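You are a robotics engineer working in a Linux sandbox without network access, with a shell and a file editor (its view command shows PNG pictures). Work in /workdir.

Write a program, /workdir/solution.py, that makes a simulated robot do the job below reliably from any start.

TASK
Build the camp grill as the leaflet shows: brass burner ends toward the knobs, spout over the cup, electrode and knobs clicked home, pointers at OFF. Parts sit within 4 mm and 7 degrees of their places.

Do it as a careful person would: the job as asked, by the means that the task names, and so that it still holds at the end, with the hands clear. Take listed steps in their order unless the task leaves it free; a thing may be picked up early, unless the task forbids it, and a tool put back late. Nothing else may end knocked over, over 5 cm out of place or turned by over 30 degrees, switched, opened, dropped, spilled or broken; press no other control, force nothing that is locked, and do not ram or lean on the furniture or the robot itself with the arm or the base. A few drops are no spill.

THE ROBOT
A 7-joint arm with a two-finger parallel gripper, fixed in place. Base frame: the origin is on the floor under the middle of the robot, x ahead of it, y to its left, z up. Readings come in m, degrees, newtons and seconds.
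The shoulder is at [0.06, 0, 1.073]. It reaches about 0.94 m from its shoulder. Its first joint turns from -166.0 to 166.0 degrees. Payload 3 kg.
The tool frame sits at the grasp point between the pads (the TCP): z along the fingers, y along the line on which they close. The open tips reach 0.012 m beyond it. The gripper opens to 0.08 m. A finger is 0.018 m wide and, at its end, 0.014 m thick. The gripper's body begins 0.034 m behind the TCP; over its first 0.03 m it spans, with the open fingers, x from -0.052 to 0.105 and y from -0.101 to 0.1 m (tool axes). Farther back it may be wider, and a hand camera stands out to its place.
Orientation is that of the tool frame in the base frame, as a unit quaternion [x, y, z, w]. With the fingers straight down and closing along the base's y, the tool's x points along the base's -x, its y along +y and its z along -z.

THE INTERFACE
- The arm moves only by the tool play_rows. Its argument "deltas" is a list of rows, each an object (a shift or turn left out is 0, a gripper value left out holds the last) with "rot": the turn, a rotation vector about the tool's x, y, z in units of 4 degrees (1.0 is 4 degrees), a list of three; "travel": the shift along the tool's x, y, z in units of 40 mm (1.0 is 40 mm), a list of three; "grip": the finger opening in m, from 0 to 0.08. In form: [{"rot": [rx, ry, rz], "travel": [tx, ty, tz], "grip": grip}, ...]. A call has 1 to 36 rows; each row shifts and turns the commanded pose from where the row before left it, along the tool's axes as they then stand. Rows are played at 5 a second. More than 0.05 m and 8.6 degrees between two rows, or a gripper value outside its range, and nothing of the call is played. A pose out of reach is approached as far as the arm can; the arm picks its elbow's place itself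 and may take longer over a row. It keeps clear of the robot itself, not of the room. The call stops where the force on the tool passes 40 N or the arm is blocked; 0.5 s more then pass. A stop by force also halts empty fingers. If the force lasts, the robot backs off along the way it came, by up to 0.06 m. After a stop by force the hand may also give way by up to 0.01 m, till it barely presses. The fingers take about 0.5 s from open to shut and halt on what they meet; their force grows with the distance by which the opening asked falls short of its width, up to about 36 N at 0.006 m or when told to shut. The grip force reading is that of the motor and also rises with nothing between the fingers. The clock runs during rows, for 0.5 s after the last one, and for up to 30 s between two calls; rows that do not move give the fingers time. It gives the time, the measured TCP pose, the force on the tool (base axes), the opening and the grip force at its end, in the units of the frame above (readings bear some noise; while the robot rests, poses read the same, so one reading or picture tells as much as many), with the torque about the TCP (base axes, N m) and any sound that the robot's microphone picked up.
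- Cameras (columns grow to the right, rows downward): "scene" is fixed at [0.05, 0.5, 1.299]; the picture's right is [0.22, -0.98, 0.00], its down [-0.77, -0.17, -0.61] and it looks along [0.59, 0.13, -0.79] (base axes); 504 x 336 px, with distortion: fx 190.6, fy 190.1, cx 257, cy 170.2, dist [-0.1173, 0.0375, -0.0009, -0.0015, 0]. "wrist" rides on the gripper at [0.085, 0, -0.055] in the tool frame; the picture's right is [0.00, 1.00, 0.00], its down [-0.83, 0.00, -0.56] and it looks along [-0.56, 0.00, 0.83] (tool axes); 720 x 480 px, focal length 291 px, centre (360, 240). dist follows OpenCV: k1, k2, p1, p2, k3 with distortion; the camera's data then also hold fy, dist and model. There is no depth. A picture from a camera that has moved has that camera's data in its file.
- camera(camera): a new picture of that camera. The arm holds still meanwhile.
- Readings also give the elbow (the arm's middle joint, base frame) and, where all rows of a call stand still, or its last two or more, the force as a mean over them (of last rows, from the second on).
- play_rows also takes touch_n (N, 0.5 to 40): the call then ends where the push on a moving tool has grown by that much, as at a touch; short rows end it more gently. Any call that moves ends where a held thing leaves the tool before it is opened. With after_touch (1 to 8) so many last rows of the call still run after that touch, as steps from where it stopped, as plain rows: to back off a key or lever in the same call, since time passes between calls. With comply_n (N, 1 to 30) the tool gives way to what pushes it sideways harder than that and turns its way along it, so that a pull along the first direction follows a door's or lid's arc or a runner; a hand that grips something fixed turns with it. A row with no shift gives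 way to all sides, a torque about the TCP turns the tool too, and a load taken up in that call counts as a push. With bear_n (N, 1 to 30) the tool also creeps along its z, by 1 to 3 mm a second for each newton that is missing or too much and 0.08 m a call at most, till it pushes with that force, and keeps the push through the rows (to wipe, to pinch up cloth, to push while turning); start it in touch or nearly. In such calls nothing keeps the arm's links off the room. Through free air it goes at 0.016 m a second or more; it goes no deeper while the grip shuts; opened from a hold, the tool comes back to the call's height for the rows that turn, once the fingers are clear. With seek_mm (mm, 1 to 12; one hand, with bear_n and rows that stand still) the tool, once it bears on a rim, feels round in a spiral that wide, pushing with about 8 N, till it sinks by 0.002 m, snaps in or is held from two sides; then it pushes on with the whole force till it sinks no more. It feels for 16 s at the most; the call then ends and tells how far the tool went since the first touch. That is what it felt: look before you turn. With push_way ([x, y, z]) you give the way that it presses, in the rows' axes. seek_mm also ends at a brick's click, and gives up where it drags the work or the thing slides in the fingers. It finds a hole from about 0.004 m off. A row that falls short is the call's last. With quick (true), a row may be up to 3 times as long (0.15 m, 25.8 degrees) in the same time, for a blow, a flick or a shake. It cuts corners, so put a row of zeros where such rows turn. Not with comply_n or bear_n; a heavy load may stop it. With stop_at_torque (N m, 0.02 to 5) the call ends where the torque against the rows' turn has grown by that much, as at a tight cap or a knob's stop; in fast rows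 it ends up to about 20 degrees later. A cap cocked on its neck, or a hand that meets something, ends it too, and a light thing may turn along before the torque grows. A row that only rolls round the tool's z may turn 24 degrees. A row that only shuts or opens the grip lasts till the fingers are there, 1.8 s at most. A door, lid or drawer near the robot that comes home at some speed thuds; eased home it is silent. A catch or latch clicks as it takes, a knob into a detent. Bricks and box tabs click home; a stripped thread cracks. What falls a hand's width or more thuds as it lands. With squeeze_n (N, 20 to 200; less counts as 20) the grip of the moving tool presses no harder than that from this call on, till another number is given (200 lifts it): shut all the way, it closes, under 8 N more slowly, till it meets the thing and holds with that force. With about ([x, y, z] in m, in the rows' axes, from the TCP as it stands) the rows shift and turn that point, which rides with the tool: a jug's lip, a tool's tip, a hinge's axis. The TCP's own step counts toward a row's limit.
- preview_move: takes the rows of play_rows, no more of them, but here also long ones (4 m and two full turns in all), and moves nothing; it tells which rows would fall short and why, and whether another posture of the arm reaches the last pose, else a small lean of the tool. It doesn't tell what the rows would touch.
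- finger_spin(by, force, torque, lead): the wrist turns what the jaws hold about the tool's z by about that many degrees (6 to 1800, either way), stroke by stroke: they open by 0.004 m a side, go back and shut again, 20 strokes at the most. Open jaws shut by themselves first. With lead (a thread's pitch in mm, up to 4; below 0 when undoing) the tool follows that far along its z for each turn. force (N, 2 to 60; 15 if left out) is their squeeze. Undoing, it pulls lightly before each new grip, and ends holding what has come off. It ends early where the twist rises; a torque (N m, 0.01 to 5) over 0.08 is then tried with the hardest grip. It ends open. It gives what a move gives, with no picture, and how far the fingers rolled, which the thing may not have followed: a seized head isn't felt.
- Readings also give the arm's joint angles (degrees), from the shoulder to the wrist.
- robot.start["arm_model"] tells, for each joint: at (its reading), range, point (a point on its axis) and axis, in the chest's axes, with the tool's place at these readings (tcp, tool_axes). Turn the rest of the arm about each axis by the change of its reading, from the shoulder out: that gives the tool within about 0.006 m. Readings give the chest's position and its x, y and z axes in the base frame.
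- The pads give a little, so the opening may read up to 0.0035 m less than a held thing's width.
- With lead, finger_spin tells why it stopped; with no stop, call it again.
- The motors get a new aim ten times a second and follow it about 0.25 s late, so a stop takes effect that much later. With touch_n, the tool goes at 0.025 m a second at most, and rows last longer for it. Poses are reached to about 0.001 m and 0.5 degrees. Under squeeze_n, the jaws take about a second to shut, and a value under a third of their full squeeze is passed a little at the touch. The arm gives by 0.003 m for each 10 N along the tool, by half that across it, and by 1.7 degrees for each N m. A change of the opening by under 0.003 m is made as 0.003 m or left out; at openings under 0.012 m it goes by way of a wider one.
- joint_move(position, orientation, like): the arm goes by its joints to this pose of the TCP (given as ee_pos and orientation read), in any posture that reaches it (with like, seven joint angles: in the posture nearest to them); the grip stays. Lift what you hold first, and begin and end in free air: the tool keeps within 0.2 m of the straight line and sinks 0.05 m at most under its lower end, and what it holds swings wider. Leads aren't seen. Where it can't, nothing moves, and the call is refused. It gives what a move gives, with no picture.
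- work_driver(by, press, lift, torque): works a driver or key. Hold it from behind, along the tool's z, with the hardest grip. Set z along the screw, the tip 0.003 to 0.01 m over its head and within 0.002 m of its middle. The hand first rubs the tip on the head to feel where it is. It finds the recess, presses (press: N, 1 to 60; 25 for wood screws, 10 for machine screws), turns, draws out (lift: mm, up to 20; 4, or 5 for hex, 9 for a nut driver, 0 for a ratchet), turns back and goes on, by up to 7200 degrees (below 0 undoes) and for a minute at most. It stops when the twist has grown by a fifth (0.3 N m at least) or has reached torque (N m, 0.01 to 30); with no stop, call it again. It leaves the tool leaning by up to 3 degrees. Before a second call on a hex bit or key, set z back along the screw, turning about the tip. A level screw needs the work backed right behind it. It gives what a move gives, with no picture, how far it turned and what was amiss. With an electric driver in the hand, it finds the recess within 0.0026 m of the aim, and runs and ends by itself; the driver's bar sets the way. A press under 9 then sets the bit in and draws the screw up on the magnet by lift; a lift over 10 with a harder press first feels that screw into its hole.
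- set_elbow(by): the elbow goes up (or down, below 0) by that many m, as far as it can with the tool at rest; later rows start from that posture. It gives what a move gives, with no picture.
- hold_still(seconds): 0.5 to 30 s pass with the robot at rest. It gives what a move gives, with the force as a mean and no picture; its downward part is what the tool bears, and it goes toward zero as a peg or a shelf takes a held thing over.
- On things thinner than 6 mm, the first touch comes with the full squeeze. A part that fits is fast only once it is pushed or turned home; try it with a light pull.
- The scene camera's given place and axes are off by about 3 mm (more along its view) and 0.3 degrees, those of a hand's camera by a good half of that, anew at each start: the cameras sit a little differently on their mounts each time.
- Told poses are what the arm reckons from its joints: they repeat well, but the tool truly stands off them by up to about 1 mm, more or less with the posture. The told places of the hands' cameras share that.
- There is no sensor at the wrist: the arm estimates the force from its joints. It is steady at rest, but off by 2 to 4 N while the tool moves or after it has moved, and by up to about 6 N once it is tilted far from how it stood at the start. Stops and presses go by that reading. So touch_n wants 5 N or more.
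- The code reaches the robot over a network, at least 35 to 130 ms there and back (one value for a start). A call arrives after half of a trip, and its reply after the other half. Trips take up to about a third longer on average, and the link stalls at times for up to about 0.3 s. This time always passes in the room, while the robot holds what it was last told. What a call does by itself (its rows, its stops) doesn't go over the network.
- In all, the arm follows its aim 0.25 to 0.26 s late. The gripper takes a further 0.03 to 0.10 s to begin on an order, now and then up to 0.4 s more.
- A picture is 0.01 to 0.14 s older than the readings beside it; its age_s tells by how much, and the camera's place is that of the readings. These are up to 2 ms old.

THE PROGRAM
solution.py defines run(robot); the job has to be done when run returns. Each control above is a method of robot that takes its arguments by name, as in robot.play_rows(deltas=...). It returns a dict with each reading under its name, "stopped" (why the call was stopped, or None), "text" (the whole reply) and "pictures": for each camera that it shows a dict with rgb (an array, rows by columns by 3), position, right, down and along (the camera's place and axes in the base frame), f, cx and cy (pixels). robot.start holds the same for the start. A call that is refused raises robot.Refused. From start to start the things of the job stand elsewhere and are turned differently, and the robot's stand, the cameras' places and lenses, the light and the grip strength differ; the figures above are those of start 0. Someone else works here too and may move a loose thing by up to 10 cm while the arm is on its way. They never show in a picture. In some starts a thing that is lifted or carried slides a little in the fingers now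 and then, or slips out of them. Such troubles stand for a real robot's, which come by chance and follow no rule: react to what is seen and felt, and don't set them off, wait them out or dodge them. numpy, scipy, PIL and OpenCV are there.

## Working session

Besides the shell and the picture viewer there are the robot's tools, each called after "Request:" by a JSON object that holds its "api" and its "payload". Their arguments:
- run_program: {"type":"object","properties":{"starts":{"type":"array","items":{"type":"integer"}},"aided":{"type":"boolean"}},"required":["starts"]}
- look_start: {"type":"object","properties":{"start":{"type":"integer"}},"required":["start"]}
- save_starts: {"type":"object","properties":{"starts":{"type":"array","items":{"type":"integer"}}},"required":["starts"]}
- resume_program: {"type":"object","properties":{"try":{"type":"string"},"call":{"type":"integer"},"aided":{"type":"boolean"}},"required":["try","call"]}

Start 0 reads:
time: 0.0
ee_pos: [0.3531, 0.1454, 1.0418]
orientation: [0.0, 1.0, 0.0, 0.0]
contact_force: [0.0, 0.0, 0.0]
ft_torque: [0.0, 0.0, 0.0]
gripper_width: 0.0799
grip_force: 0.0
joint angles: [25.5, -38.9, 0.9, 159.1, 0.6, 59.8, 25.9]
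elbow: [-0.0618, -0.0571, 1.3709]
chest position: [0.0002, -0.0001, 1.073]
chest axes: [[1.0, 0.0, 0.0], [0.0, 1.0, 0.0], [0.0, 0.0, 1.0]]
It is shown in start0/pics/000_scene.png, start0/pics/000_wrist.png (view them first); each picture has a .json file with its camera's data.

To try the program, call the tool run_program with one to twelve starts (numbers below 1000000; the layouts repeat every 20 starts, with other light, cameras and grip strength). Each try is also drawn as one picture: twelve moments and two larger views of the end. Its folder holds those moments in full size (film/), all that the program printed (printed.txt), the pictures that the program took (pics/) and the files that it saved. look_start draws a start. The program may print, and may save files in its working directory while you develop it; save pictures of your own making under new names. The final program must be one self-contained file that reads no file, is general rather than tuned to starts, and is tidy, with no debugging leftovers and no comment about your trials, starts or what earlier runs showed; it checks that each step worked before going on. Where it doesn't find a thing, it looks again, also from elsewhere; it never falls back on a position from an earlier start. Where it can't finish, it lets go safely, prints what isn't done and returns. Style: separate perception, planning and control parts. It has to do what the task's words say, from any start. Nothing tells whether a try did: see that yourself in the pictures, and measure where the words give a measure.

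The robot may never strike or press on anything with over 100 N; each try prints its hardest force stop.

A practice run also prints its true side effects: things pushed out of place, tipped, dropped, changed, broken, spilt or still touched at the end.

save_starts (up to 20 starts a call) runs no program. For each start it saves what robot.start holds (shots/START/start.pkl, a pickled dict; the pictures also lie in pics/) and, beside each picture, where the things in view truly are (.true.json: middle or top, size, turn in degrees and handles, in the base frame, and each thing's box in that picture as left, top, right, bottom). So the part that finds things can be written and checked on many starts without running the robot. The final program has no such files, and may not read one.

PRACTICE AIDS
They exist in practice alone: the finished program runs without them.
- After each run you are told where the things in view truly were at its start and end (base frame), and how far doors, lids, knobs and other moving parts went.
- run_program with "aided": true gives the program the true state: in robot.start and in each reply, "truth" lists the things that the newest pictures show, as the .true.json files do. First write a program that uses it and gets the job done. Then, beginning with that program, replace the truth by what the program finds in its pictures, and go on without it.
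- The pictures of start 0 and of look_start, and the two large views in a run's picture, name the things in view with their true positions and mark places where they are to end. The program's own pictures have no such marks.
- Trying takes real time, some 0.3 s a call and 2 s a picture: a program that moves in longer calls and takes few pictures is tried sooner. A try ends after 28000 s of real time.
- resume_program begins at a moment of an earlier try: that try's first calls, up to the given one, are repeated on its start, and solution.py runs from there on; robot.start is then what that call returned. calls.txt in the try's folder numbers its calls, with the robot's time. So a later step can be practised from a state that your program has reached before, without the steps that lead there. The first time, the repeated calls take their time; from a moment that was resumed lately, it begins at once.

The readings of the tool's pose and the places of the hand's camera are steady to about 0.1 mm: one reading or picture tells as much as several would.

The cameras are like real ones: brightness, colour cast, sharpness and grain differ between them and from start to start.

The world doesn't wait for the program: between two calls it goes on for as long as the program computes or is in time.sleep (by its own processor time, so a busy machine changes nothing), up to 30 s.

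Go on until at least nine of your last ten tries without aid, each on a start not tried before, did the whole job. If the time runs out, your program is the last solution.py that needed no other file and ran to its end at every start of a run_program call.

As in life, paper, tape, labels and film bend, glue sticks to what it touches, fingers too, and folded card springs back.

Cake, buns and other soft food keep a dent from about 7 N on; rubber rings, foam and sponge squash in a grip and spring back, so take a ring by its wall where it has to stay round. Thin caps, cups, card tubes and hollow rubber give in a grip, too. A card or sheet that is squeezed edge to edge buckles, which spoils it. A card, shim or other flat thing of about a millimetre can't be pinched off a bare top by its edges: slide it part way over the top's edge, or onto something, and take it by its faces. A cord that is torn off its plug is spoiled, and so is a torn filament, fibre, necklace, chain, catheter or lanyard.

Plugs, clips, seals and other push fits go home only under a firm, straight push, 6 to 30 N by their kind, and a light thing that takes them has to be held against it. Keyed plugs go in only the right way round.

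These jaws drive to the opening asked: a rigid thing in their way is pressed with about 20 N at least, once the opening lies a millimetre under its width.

```bash
cd /workdir && ls -laR . | head -50 && cat start0/pics/*.json && nproc && free -g && python3 -V && pip list 2>/dev/null
```

```text
.:
total 16
drwxr-xr-x  4 agent agent 4096 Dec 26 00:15 .
drwxr-xr-x 22 root  root  4096 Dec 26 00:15 ..
drwxr-xr-x  2 agent agent 4096 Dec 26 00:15 pics
drwxr-xr-x  3 agent agent 4096 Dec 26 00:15 start0

./pics:
total 8
drwxr-xr-x 2 agent agent 4096 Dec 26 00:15 .
drwxr-xr-x 4 agent agent 4096 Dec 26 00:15 ..

./start0:
total 12
drwxr-xr-x 3 agent agent 4096 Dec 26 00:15 .
drwxr-xr-x 4 agent agent 4096 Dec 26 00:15 ..
drwxr-xr-x 2 agent agent 4096 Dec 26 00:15 pics

./start0/pics:
total 692
drwxr-xr-x 2 agent agent   4096 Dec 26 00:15 .
drwxr-xr-x 3 agent agent   4096 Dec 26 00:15 ..
-rw-r--r-- 1 agent agent    271 Jan  1  1970 000_scene.json
-rw-r--r-- 1 agent agent 254074 Jan  1  1970 000_scene.png
-rw-r--r-- 1 agent agent    191 Jan  1  1970 000_wrist.json
-rw-r--r-- 1 agent agent 431491 Jan  1  1970 000_wrist.png
{"position": [0.05, 0.5, 1.299], "right": [0.2172, -0.9761, 0.0], "down": [-0.7749, -0.1724, -0.608], "along": [0.5935, 0.1321, -0.7939], "f": 190.6, "cx": 257.0, "cy": 170.2, "fy": 190.1, "dist": [-0.1173, 0.0375, -0.0009, -0.0015, 0], "model": "radial", "age_s": 0.057}{"position": [0.2676, 0.1467, 1.097], "right": [-0.0, 1.0, -0.0002], "down": [0.827, 0.0001, 0.5623], "along": [0.5623, -0.0001, -0.827], "f": 291.2, "cx": 360.0, "cy": 240.0, "age_s": 0.024}2
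               total        used        free      shared  buff/cache   available
Mem:               3           0           3           0           0           3
Swap:              0           0           0
Python 3.13.15
```

View /workdir/start0/pics/000_scene.png

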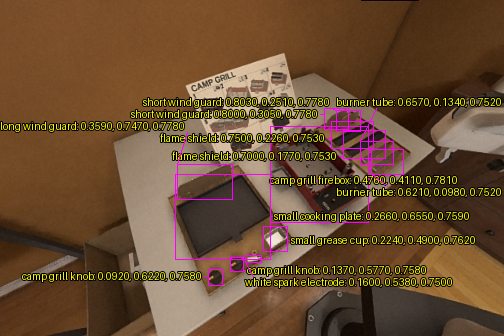

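View /workdir/start0/pics/000_wrist.png

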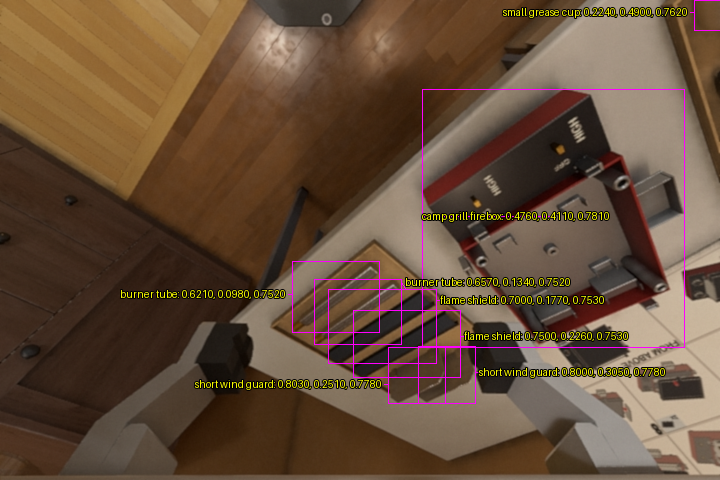

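Request:
{"api": "save_starts", "payload": {"starts": [0,1,2,3,4,5,6,7,8,9,10,11,12,13,14,15,16,17,18,19]}}

```text
shots/0: start.pkl, pics/000_scene.true.json, pics/000_wrist.true.json
shots/1: start.pkl, pics/000_scene.true.json, pics/000_wrist.true.json
shots/2: start.pkl, pics/000_scene.true.json, pics/000_wrist.true.json
shots/3: start.pkl, pics/000_scene.true.json, pics/000_wrist.true.json
shots/4: start.pkl, pics/000_scene.true.json, pics/000_wrist.true.json
shots/5: start.pkl, pics/000_scene.true.json, pics/000_wrist.true.json
shots/6: start.pkl, pics/000_scene.true.json, pics/000_wrist.true.json
shots/7: start.pkl, pics/000_scene.true.json, pics/000_wrist.true.json
shots/8: start.pkl, pics/000_scene.true.json, pics/000_wrist.true.json
shots/9: start.pkl, pics/000_scene.true.json, pics/000_wrist.true.json
shots/10: start.pkl, pics/000_scene.true.json, pics/000_wrist.true.json
shots/11: start.pkl, pics/000_scene.true.json, pics/000_wrist.true.json
shots/12: start.pkl, pics/000_scene.true.json, pics/000_wrist.true.json
shots/13: start.pkl, pics/000_scene.true.json, pics/000_wrist.true.json
shots/14: start.pkl, pics/000_scene.true.json, pics/000_wrist.true.json
shots/15: start.pkl, pics/000_scene.true.json, pics/000_wrist.true.json
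shots/16: start.pkl, pics/000_scene.true.json, pics/000_wrist.true.json
shots/17: start.pkl, pics/000_scene.true.json, pics/000_wrist.true.json
shots/18: start.pkl, pics/000_scene.true.json, pics/000_wrist.true.json
shots/19: start.pkl, pics/000_scene.true.json, pics/000_wrist.true.json
```

Request:
{"api": "look_start", "payload": {"start": 1}}

```text
time: 0.0
ee_pos: [0.4214, 0.2404, 1.0927]
orientation: [0.0, 1.0, 0.0, 0.0]
contact_force: [0.0, 0.0, 0.0]
ft_torque: [0.0, 0.0, 0.0]
gripper_width: 0.0801
grip_force: 0.2
joint angles: [32.9, -20.6, 0.7, 137.2, 0.3, 63.5, 33.4]
elbow: [0.031, -0.018, 1.3981]
chest position: [-0.0, 0.0001, 1.0729]
chest axes: [[1.0, 0.0, 0.0], [0.0, 1.0, 0.0], [0.0, 0.0, 1.0]]
pictures: runs/002_start1/pics/000_scene.png, runs/002_start1/pics/000_wrist.png
```

```bash
cd /workdir && ls -R shots/0 runs && cat shots/0/pics/000_scene.true.json && echo && cat shots/0/pics/000_wrist.true.json && python3 -c "
import pickle
d=pickle.load(open('shots/0/start.pkl','rb'))
for k,v in d.items():
    if k=='pictures':
        for c,p in v.items(): print(c,{a:(b if a!='rgb' else b.shape) for a,b in p.items()})
    else: print(k,':',v)
import numpy,scipy,cv2,PIL
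print(numpy.__version__,scipy.__version__,cv2.__version__,PIL.__version__)
"
```

```text
runs:
002_start1

runs/002_start1:
pics

runs/002_start1/pics:
000_scene.json
000_scene.png
000_wrist.json
000_wrist.png

shots/0:
pics
start.pkl

shots/0/pics:
000_scene.json
000_scene.png
000_scene.true.json
000_wrist.json
000_wrist.png
000_wrist.true.json
{"time_s": 0.0, "things": [{"name": "camp grill firebox", "centre": [0.476, 0.411, 0.781], "size": [0.326, 0.248, 0.082], "yaw": -140.0, "tilt": 0, "foot_top_z": [0.74, 0.822], "box": [270, 126, 368, 222]}, {"name": "burner tube", "centre": [0.621, 0.098, 0.752], "size": [0.2, 0.02, 0.016], "yaw": -45.0, "tilt": 0, "foot_top_z": [0.744, 0.76], "box": [371, 149, 403, 174]}, {"name": "flame shield", "centre": [0.7, 0.177, 0.753], "size": [0.231, 0.04, 0.019], "yaw": -45.0, "tilt": 0, "foot_top_z": [0.744, 0.763], "box": [343, 130, 385, 158]}, {"name": "burner tube", "centre": [0.657, 0.134, 0.752], "size": [0.2, 0.02, 0.016], "yaw": -45.0, "tilt": 0, "foot_top_z": [0.744, 0.76], "box": [360, 141, 393, 164]}, {"name": "flame shield", "centre": [0.75, 0.226, 0.753], "size": [0.231, 0.04, 0.019], "yaw": -45.0, "tilt": 0, "foot_top_z": [0.744, 0.763], "box": [331, 121, 373, 148]}, {"name": "long wind guard", "centre": [0.359, 0.747, 0.778], "size": [0.19, 0.003, 0.068], "yaw": -45.0, "tilt": 0, "foot_top_z": [0.744, 0.812], "box": [177, 164, 232, 199]}, {"name": "short wind guard", "centre": [0.8, 0.305, 0.778], "size": [0.13, 0.003, 0.068], "yaw": -45.0, "tilt": 0, "foot_top_z": [0.744, 0.812], "box": [324, 108, 348, 129]}, {"name": "short wind guard", "centre": [0.803, 0.251, 0.778], "size": [0.13, 0.003, 0.068], "yaw": -45.0, "tilt": 0, "foot_top_z": [0.744, 0.812], "box": [336, 110, 360, 131]}, {"name": "small grease cup", "centre":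 [0.224, 0.49, 0.762], "size": [0.056, 0.04, 0.036], "yaw": -45.0, "tilt": 0, "foot_top_z": [0.744, 0.78], "box": [263, 226, 287, 251]}, {"name": "small cooking plate", "centre": [0.266, 0.655, 0.759], "size": [0.236, 0.192, 0.03], "yaw": -45.0, "tilt": 0, "foot_top_z": [0.744, 0.774], "box": [175, 174, 270, 259]}, {"name": "camp grill knob", "centre": [0.092, 0.622, 0.758], "size": [0.034, 0.033, 0.028], "yaw": -45.0, "tilt": 0, "foot_top_z": [0.744, 0.772], "box": [208, 269, 222, 285]}, {"name": "camp grill knob", "centre": [0.137, 0.577, 0.758], "size": [0.034, 0.033, 0.028], "yaw": -45.0, "tilt": 0, "foot_top_z": [0.744, 0.772], "box": [230, 257, 243, 271]}, {"name": "white spark electrode", "centre": [0.16, 0.538, 0.75], "size": [0.013, 0.013, 0.044], "yaw": 22.0, "tilt": 90, "foot_top_z": [0.744, 0.757], "box": [245, 255, 261, 262]}]}
{"time_s": 0.0, "things": [{"name": "camp grill firebox", "centre": [0.476, 0.411, 0.781], "size": [0.326, 0.248, 0.082], "yaw": -140.0, "tilt": 0, "foot_top_z": [0.74, 0.822], "box": [422, 89, 684, 347]}, {"name": "burner tube", "centre": [0.621, 0.098, 0.752], "size": [0.2, 0.02, 0.016], "yaw": -45.0, "tilt": 0, "foot_top_z": [0.744, 0.76], "box": [292, 261, 379, 332]}, {"name": "flame shield", "centre": [0.7, 0.177, 0.753], "size": [0.231, 0.04, 0.019], "yaw": -45.0, "tilt": 0, "foot_top_z": [0.744, 0.763], "box": [328, 289, 436, 363]}, {"name": "burner tube", "centre": [0.657, 0.134, 0.752], "size": [0.2, 0.02, 0.016], "yaw": -45.0, "tilt": 0, "foot_top_z": [0.744, 0.76], "box": [314, 279, 401, 344]}, {"name": "flame shield", "centre": [0.75, 0.226, 0.753], "size": [0.231, 0.04, 0.019], "yaw": -45.0, "tilt": 0, "foot_top_z": [0.744, 0.763], "box": [353, 310, 460, 377]}, {"name": "long wind guard", "centre": [0.359, 0.747, 0.778],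 "size": [0.19, 0.003, 0.068], "yaw": -45.0, "tilt": 0, "foot_top_z": [0.744, 0.812]}, {"name": "short wind guard", "centre": [0.8, 0.305, 0.778], "size": [0.13, 0.003, 0.068], "yaw": -45.0, "tilt": 0, "foot_top_z": [0.744, 0.812], "box": [418, 346, 475, 403]}, {"name": "short wind guard", "centre": [0.803, 0.251, 0.778], "size": [0.13, 0.003, 0.068], "yaw": -45.0, "tilt": 0, "foot_top_z": [0.744, 0.812], "box": [388, 347, 445, 403]}, {"name": "small grease cup", "centre": [0.224, 0.49, 0.762], "size": [0.056, 0.04, 0.036], "yaw": -45.0, "tilt": 0, "foot_top_z": [0.744, 0.78], "box": [694, 0, 720, 30]}, {"name": "small cooking plate", "centre": [0.266, 0.655, 0.759], "size": [0.236, 0.192, 0.03], "yaw": -45.0, "tilt": 0, "foot_top_z": [0.744, 0.774]}, {"name": "camp grill knob", "centre": [0.092, 0.622, 0.758], "size": [0.034, 0.033, 0.028], "yaw": -45.0, "tilt": 0, "foot_top_z": [0.744, 0.772]}, {"name": "camp grill knob", "centre": [0.137, 0.577, 0.758], "size": [0.034, 0.033, 0.028], "yaw": -45.0, "tilt": 0, "foot_top_z": [0.744, 0.772]}, {"name": "white spark electrode", "centre": [0.16, 0.538, 0.75], "size": [0.013, 0.013, 0.044], "yaw": 22.0, "tilt": 90, "foot_top_z": [0.744, 0.757]}]}stopped : None
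text : time: 0.0
ee_pos: [0.3531, 0.1454, 1.0418]
orientation: [0.0, 1.0, 0.0, 0.0]
contact_force: [0.0, 0.0, 0.0]
ft_torque: [0.0, 0.0, 0.0]
gripper_width: 0.0799
grip_force: 0.0
joint angles: [25.5, -38.9, 0.9, 159.1, 0.6, 59.8, 25.9]
elbow: [-0.0618, -0.0571, 1.3709]
chest position: [0.0002, -0.0001, 1.073]
chest axes: [[1.0, 0.0, 0.0], [0.0, 1.0, 0.0], [0.0, 0.0, 1.0]]
time : 0.0
ee_pos : [0.3531, 0.1454, 1.0418]
orientation : [0.0, 1.0, 0.0, 0.0]
contact_force : [0.0, 0.0, 0.0]
ft_torque : [0.0, 0.0, 0.0]
gripper_width : 0.0799
grip_force : 0.0
joint angles : [25.5, -38.9, 0.9, 159.1, 0.6, 59.8, 25.9]
elbow : [-0.0618, -0.0571, 1.3709]
chest position : [0.0002, -0.0001, 1.073]
chest axes : [[1.0, 0.0, 0.0], [0.0, 1.0, 0.0], [0.0, 0.0, 1.0]]
scene {'position': array([0.05 , 0.5  , 1.299]), 'right': array([ 0.2172, -0.9761,  0.    ]), 'down': array([-0.7749, -0.1724, -0.608 ]), 'along': array([ 0.5935,  0.1321, -0.7939]), 'f': 190.6, 'cx': 257.0, 'cy': 170.2, 'fy': 190.1, 'dist': array([-0.1173,  0.0375, -0.0009, -0.0015,  0.    ]), 'model': 'radial', 'age_s': 0.057, 'rgb': (336, 504, 3)}
wrist {'position': array([0.2676, 0.1467, 1.097 ]), 'right': array([-0.e+00,  1.e+00, -2.e-04]), 'down': array([8.270e-01, 1.000e-04, 5.623e-01]), 'along': array([ 5.623e-01, -1.000e-04, -8.270e-01]), 'f': 291.2, 'cx': 360.0, 'cy': 240.0, 'age_s': 0.024, 'rgb': (480, 720, 3)}
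arm_model : {'at': [25.52, -38.9, 0.85, 159.12, 0.64, 59.8, 25.87], 'range': [[-164.0, 164.0], [-99.0, 99.0], [-164.0, 164.0], [6.0, 174.0], [-164.0, 164.0], [-33.0, 179.0], [-209.0, 119.0]], 'point': [[0.06, 0.0, 0.0], [0.06, 0.0, 0.0], [-0.1191, -0.0855, 0.2459], [-0.0617, -0.0567, 0.2977], [0.2739, 0.107, 0.1757], [0.2739, 0.107, 0.1757], [0.353, 0.1454, 0.0686]], 'axis': [[0.0, 0.0, 1.0], [-0.4308, 0.9025, 0.0], [-0.5667, -0.2705, 0.7783], [-0.4412, 0.8974, -0.0093], [0.7775, 0.377, -0.5034], [-0.4362, 0.8999, 0.0003], [-0.0006, 0.0, -1.0]], 'slides': [False, False, False, False, False, False, False], 'tcp': [0.3529, 0.1454, -0.0314], 'tool_axes': [[-1.0, 0.0002, 0.0006], [0.0002, 1.0, 0.0], [-0.0006, 0.0, -1.0]]}
2.3.5 1.16.1 4.12.0 12.3.0
```

View /workdir/runs/002_start1/pics/000_scene.png

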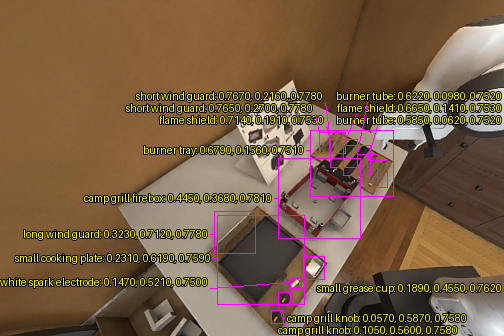

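View /workdir/runs/002_start1/pics/000_wrist.png

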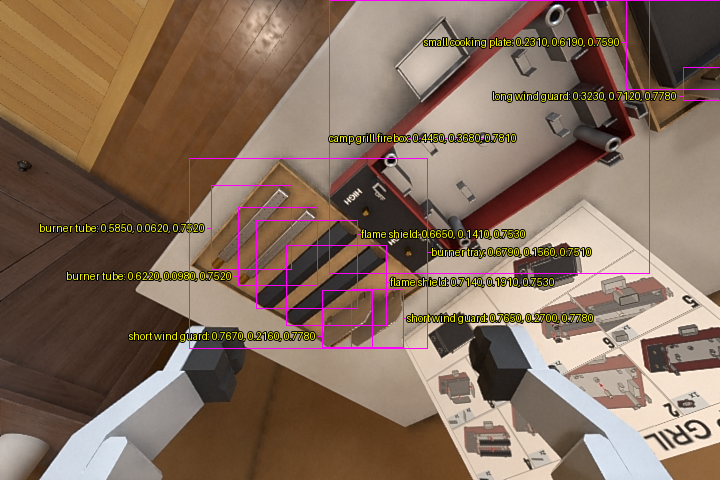

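```bash
cd /workdir && mkdir -p tmp && cat > tmp/mont.py <<'E'
import pickle,json,numpy as np,cv2
for part,(a,b) in enumerate([(0,6),(6,12),(12,20)]):
    ims=[]
    for s in range(a,b):
        d=pickle.load(open(f'shots/{s}/start.pkl','rb'))
        im=cv2.resize(d['pictures']['scene']['rgb'],(720,480),interpolation=cv2.INTER_CUBIC)
        w=d['pictures']['wrist']['rgb']
        x=np.hstack([im,w]).copy()
        cv2.putText(x,str(s),(10,40),0,1.3,(255,255,0),3)
        ims.append(x)
    rows=[np.hstack(ims[i:i+2]) for i in range(0,len(ims),2)]
    m=np.vstack(rows)
    m=cv2.resize(m,None,fx=.7,fy=.7,interpolation=cv2.INTER_AREA)
    cv2.imwrite(f'tmp/mont{part}.png',m[...,::-1])
for s in range(20):
    d=pickle.load(open(f'shots/{s}/start.pkl','rb'))
    t={}
    print('== ',s,d['ee_pos'],d['orientation'],'chest',d['chest position'],'scene',d['pictures']['scene']['position'],d['pictures']['scene']['f'],d['pictures']['wrist']['f'], d['pictures']['wrist'].get('dist'))
    for th in json.load(open(f'shots/{s}/pics/000_scene.true.json'))['things']:
        if s<3 or th['name'] in('camp grill firebox',): print('  ',th['name'],th['centre'],th['size'],th['yaw'],th['tilt'])
E
python3 tmp/mont.py
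```

```text
==  0 [0.3531, 0.1454, 1.0418] [0.0, 1.0, 0.0, 0.0] chest [0.0002, -0.0001, 1.073] scene [0.05  0.5   1.299] 190.6 291.2 None
   camp grill firebox [0.476, 0.411, 0.781] [0.326, 0.248, 0.082] -140.0 0
   burner tube [0.621, 0.098, 0.752] [0.2, 0.02, 0.016] -45.0 0
   flame shield [0.7, 0.177, 0.753] [0.231, 0.04, 0.019] -45.0 0
   burner tube [0.657, 0.134, 0.752] [0.2, 0.02, 0.016] -45.0 0
   flame shield [0.75, 0.226, 0.753] [0.231, 0.04, 0.019] -45.0 0
   long wind guard [0.359, 0.747, 0.778] [0.19, 0.003, 0.068] -45.0 0
   short wind guard [0.8, 0.305, 0.778] [0.13, 0.003, 0.068] -45.0 0
   short wind guard [0.803, 0.251, 0.778] [0.13, 0.003, 0.068] -45.0 0
   small grease cup [0.224, 0.49, 0.762] [0.056, 0.04, 0.036] -45.0 0
   small cooking plate [0.266, 0.655, 0.759] [0.236, 0.192, 0.03] -45.0 0
   camp grill knob [0.092, 0.622, 0.758] [0.034, 0.033, 0.028] -45.0 0
   camp grill knob [0.137, 0.577, 0.758] [0.034, 0.033, 0.028] -45.0 0
   white spark electrode [0.16, 0.538, 0.75] [0.013, 0.013, 0.044] 22.0 90
==  1 [0.4214, 0.2404, 1.0927] [0.0, 1.0, 0.0, 0.0] chest [-0.0, 0.0001, 1.0729] scene [0.05   0.65   1.4584] 199.1 291.2 None
   camp grill firebox [0.445, 0.368, 0.781] [0.326, 0.248, 0.082] -47.0 0
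   burner tube [0.585, 0.062, 0.752] [0.2, 0.02, 0.016] -45.0 0
   flame shield [0.665, 0.141, 0.753] [0.231, 0.04, 0.019] -45.0 0
   burner tube [0.622, 0.098, 0.752] [0.2, 0.02, 0.016] -45.0 0
   flame shield [0.714, 0.191, 0.753] [0.231, 0.04, 0.019] -45.0 0
   long wind guard [0.323, 0.712, 0.778] [0.19, 0.003, 0.068] -45.0 0
   short wind guard [0.765, 0.27, 0.778] [0.13, 0.003, 0.068] -45.0 0
   short wind guard [0.767, 0.216, 0.778] [0.13, 0.003, 0.068] -45.0 0
   small grease cup [0.189, 0.455, 0.762] [0.056, 0.04, 0.036] -45.0 0
   small cooking plate [0.231, 0.619, 0.759] [0.236, 0.192, 0.03] -45.0 0
   camp grill knob [0.057, 0.587, 0.758] [0.034, 0.033, 0.028] -45.0 0
   camp grill knob [0.105, 0.56, 0.758] [0.034, 0.033, 0.028] -39.0 0
   white spark electrode [0.147, 0.521, 0.75] [0.013, 0.013, 0.044] -145.0 90
   burner tray [0.679, 0.156, 0.751] [0.26, 0.33, 0.022] -45.0 0
==  2 [0.336, 0.4171, 1.013] [0.0, 1.0, 0.0, 0.0] chest [-0.0, -0.0001, 1.0731] scene [0.4    0.65   1.2984] 233.7 291.2 None
   camp grill firebox [0.364, 0.297, 0.781] [0.326, 0.248, 0.082] -43.0 0
   burner tube [0.515, -0.009, 0.752] [0.2, 0.02, 0.016] -45.0 0
   flame shield [0.594, 0.071, 0.753] [0.231, 0.04, 0.019] -45.0 0
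   burner tube [0.551, 0.027, 0.752] [0.2, 0.02, 0.016] -45.0 0
   flame shield [0.643, 0.12, 0.753] [0.231, 0.04, 0.019] -45.0 0
   long wind guard [0.248, 0.644, 0.778] [0.19, 0.003, 0.068] -44.0 0
   short wind guard [0.694, 0.199, 0.778] [0.13, 0.003, 0.068] -45.0 0
   short wind guard [0.697, 0.145, 0.778] [0.13, 0.003, 0.068] -45.0 0
   small grease cup [0.118, 0.385, 0.762] [0.056, 0.04, 0.036] -44.0 0
   small cooking plate [0.063, 0.624, 0.761] [0.236, 0.192, 0.03] -46.0 1
   camp grill knob [-0.016, 0.515, 0.758] [0.034, 0.033, 0.028] -44.0 0
   camp grill knob [0.03, 0.471, 0.758] [0.034, 0.033, 0.028] -44.0 0
   white spark electrode [0.064, 0.412, 0.75] [0.013, 0.013, 0.044] -147.0 90
   camp grill plate tray [0.149, 0.543, 0.751] [0.27, 0.33, 0.022] -44.0 0
   camp grill leaflet [0.627, 0.523, 0.873] [0.42, 0.193, 0.265] -50.0 0
==  3 [0.0051, 0.5339, 1.0216] [0.0, 1.0, 0.001, 0.0] chest [-0.0, -0.0001, 1.0729] scene [ 0.4    -0.5     1.4636] 234.6 291.2 None
   camp grill firebox [0.456, 0.449, 0.781] [0.326, 0.248, 0.082] 139.0 0
==  4 [0.5027, 0.0816, 1.1095] [0.0, 1.0, 0.0, 0.0] chest [0.0, 0.0001, 1.0729] scene [0.22   0.5    1.4585] 190.6 291.2 None
   camp grill firebox [0.402, 0.337, 0.781] [0.326, 0.248, 0.082] -45.0 0
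==  5 [0.3872, -0.015, 1.1057] [0.0, 1.0, 0.0, -0.001] chest [-0.0001, 0.0, 1.0729] scene [0.05   0.5    1.4585] 190.6 291.2 None
   camp grill firebox [0.421, 0.35, 0.781] [0.326, 0.248, 0.082] -45.0 0
==  6 [0.2729, 0.4579, 1.038] [0.0, 1.0, 0.0, 0.0] chest [0.0001, 0.0002, 1.0731] scene [ 0.4    -0.5     1.4636] 247.1 291.2 None
   camp grill firebox [0.506, 0.351, 0.781] [0.326, 0.248, 0.082] 134.0 0
==  7 [0.3747, 0.1486, 1.0422] [0.0, 1.0, 0.0, 0.001] chest [-0.0, -0.0001, 1.0729] scene [ 0.22   -0.5     1.2984] 220.3 291.2 None
   camp grill firebox [0.556, 0.34, 0.781] [0.326, 0.248, 0.082] -46.0 0
==  8 [0.3956, 0.1375, 1.0658] [0.0, 1.0, 0.0, 0.001] chest [-0.0001, -0.0002, 1.073] scene [0.05   0.65   1.3036] 194.1 291.2 None
   camp grill firebox [0.401, 0.265, 0.781] [0.326, 0.248, 0.082] -140.0 0
==  9 [0.1001, 0.369, 1.0136] [0.0, 1.0, 0.0, 0.0] chest [0.0, 0.0, 1.0731] scene [0.05  0.65  1.459] 260.2 291.2 None
   camp grill firebox [0.391, 0.31, 0.781] [0.326, 0.248, 0.082] 47.0 0
==  10 [0.3929, 0.1177, 1.1054] [0.0, 1.0, 0.0, -0.001] chest [0.0001, -0.0001, 1.0732] scene [0.4    0.5    1.2985] 190.6 291.2 None
   camp grill firebox [0.475, 0.339, 0.781] [0.326, 0.248, 0.082] -48.0 0
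==  11 [0.5258, -0.1071, 1.0463] [0.0, 1.0, 0.0, -0.001] chest [0.0, 0.0, 1.073] scene [0.22   0.5    1.4585] 201.2 291.2 None
   camp grill firebox [0.405, 0.276, 0.781] [0.326, 0.248, 0.082] -45.0 0
==  12 [0.3459, 0.44, 1.0381] [0.0, 1.0, 0.0, 0.0] chest [-0.0, -0.0002, 1.0728] scene [ 0.4    -0.5     1.4631] 226.4 291.2 None
   camp grill firebox [0.314, 0.373, 0.781] [0.326, 0.248, 0.082] -45.0 0
==  13 [0.3974, 0.3845, 1.1072] [0.0, 1.0, 0.0, 0.0] chest [0.0001, 0.0001, 1.0731] scene [ 0.4    -0.5     1.4636] 256.2 291.2 None
   camp grill firebox [0.398, 0.333, 0.781] [0.326, 0.248, 0.082] -134.0 0
==  14 [0.205, 0.3202, 1.0125] [0.0, 1.0, 0.0, 0.0] chest [0.0001, 0.0001, 1.073] scene [0.4    0.65   1.2985] 197.1 291.2 None
   camp grill firebox [0.32, 0.385, 0.781] [0.326, 0.248, 0.082] -41.0 0
==  15 [0.2396, 0.4354, 1.0118] [0.001, 1.0, 0.0, 0.0] chest [-0.0001, -0.0, 1.0729] scene [0.4    0.65   1.4585] 245.2 291.2 None
   camp grill firebox [0.439, 0.434, 0.781] [0.326, 0.248, 0.082] -44.0 0
==  16 [0.512, 0.2064, 1.0326] [0.001, 1.0, 0.0, 0.001] chest [-0.0001, -0.0, 1.0729] scene [0.22   0.5    1.4584] 211.2 291.2 None
   camp grill firebox [0.34, 0.337, 0.781] [0.326, 0.248, 0.082] -46.0 0
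==  17 [0.3797, 0.397, 1.0231] [0.0, 1.0, 0.0, 0.0] chest [-0.0002, -0.0, 1.0731] scene [ 0.4    -0.5     1.4631] 288.1 291.2 None
   camp grill firebox [0.338, 0.35, 0.781] [0.326, 0.248, 0.082] -45.0 0
==  18 [0.5056, 0.0571, 1.102] [-0.001, 1.0, -0.001, 0.0] chest [0.0, -0.0001, 1.073] scene [ 0.4    -0.5     1.4636] 218.2 291.2 None
   camp grill firebox [0.453, 0.272, 0.781] [0.326, 0.248, 0.082] -142.0 0
==  19 [0.4211, 0.2725, 1.0398] [0.001, 1.0, 0.0, 0.0] chest [0.0001, 0.0001, 1.0731] scene [0.4    0.65   1.2985] 190.6 291.2 None
   camp grill firebox [0.311, 0.38, 0.781] [0.326, 0.248, 0.082] -46.0 0
```

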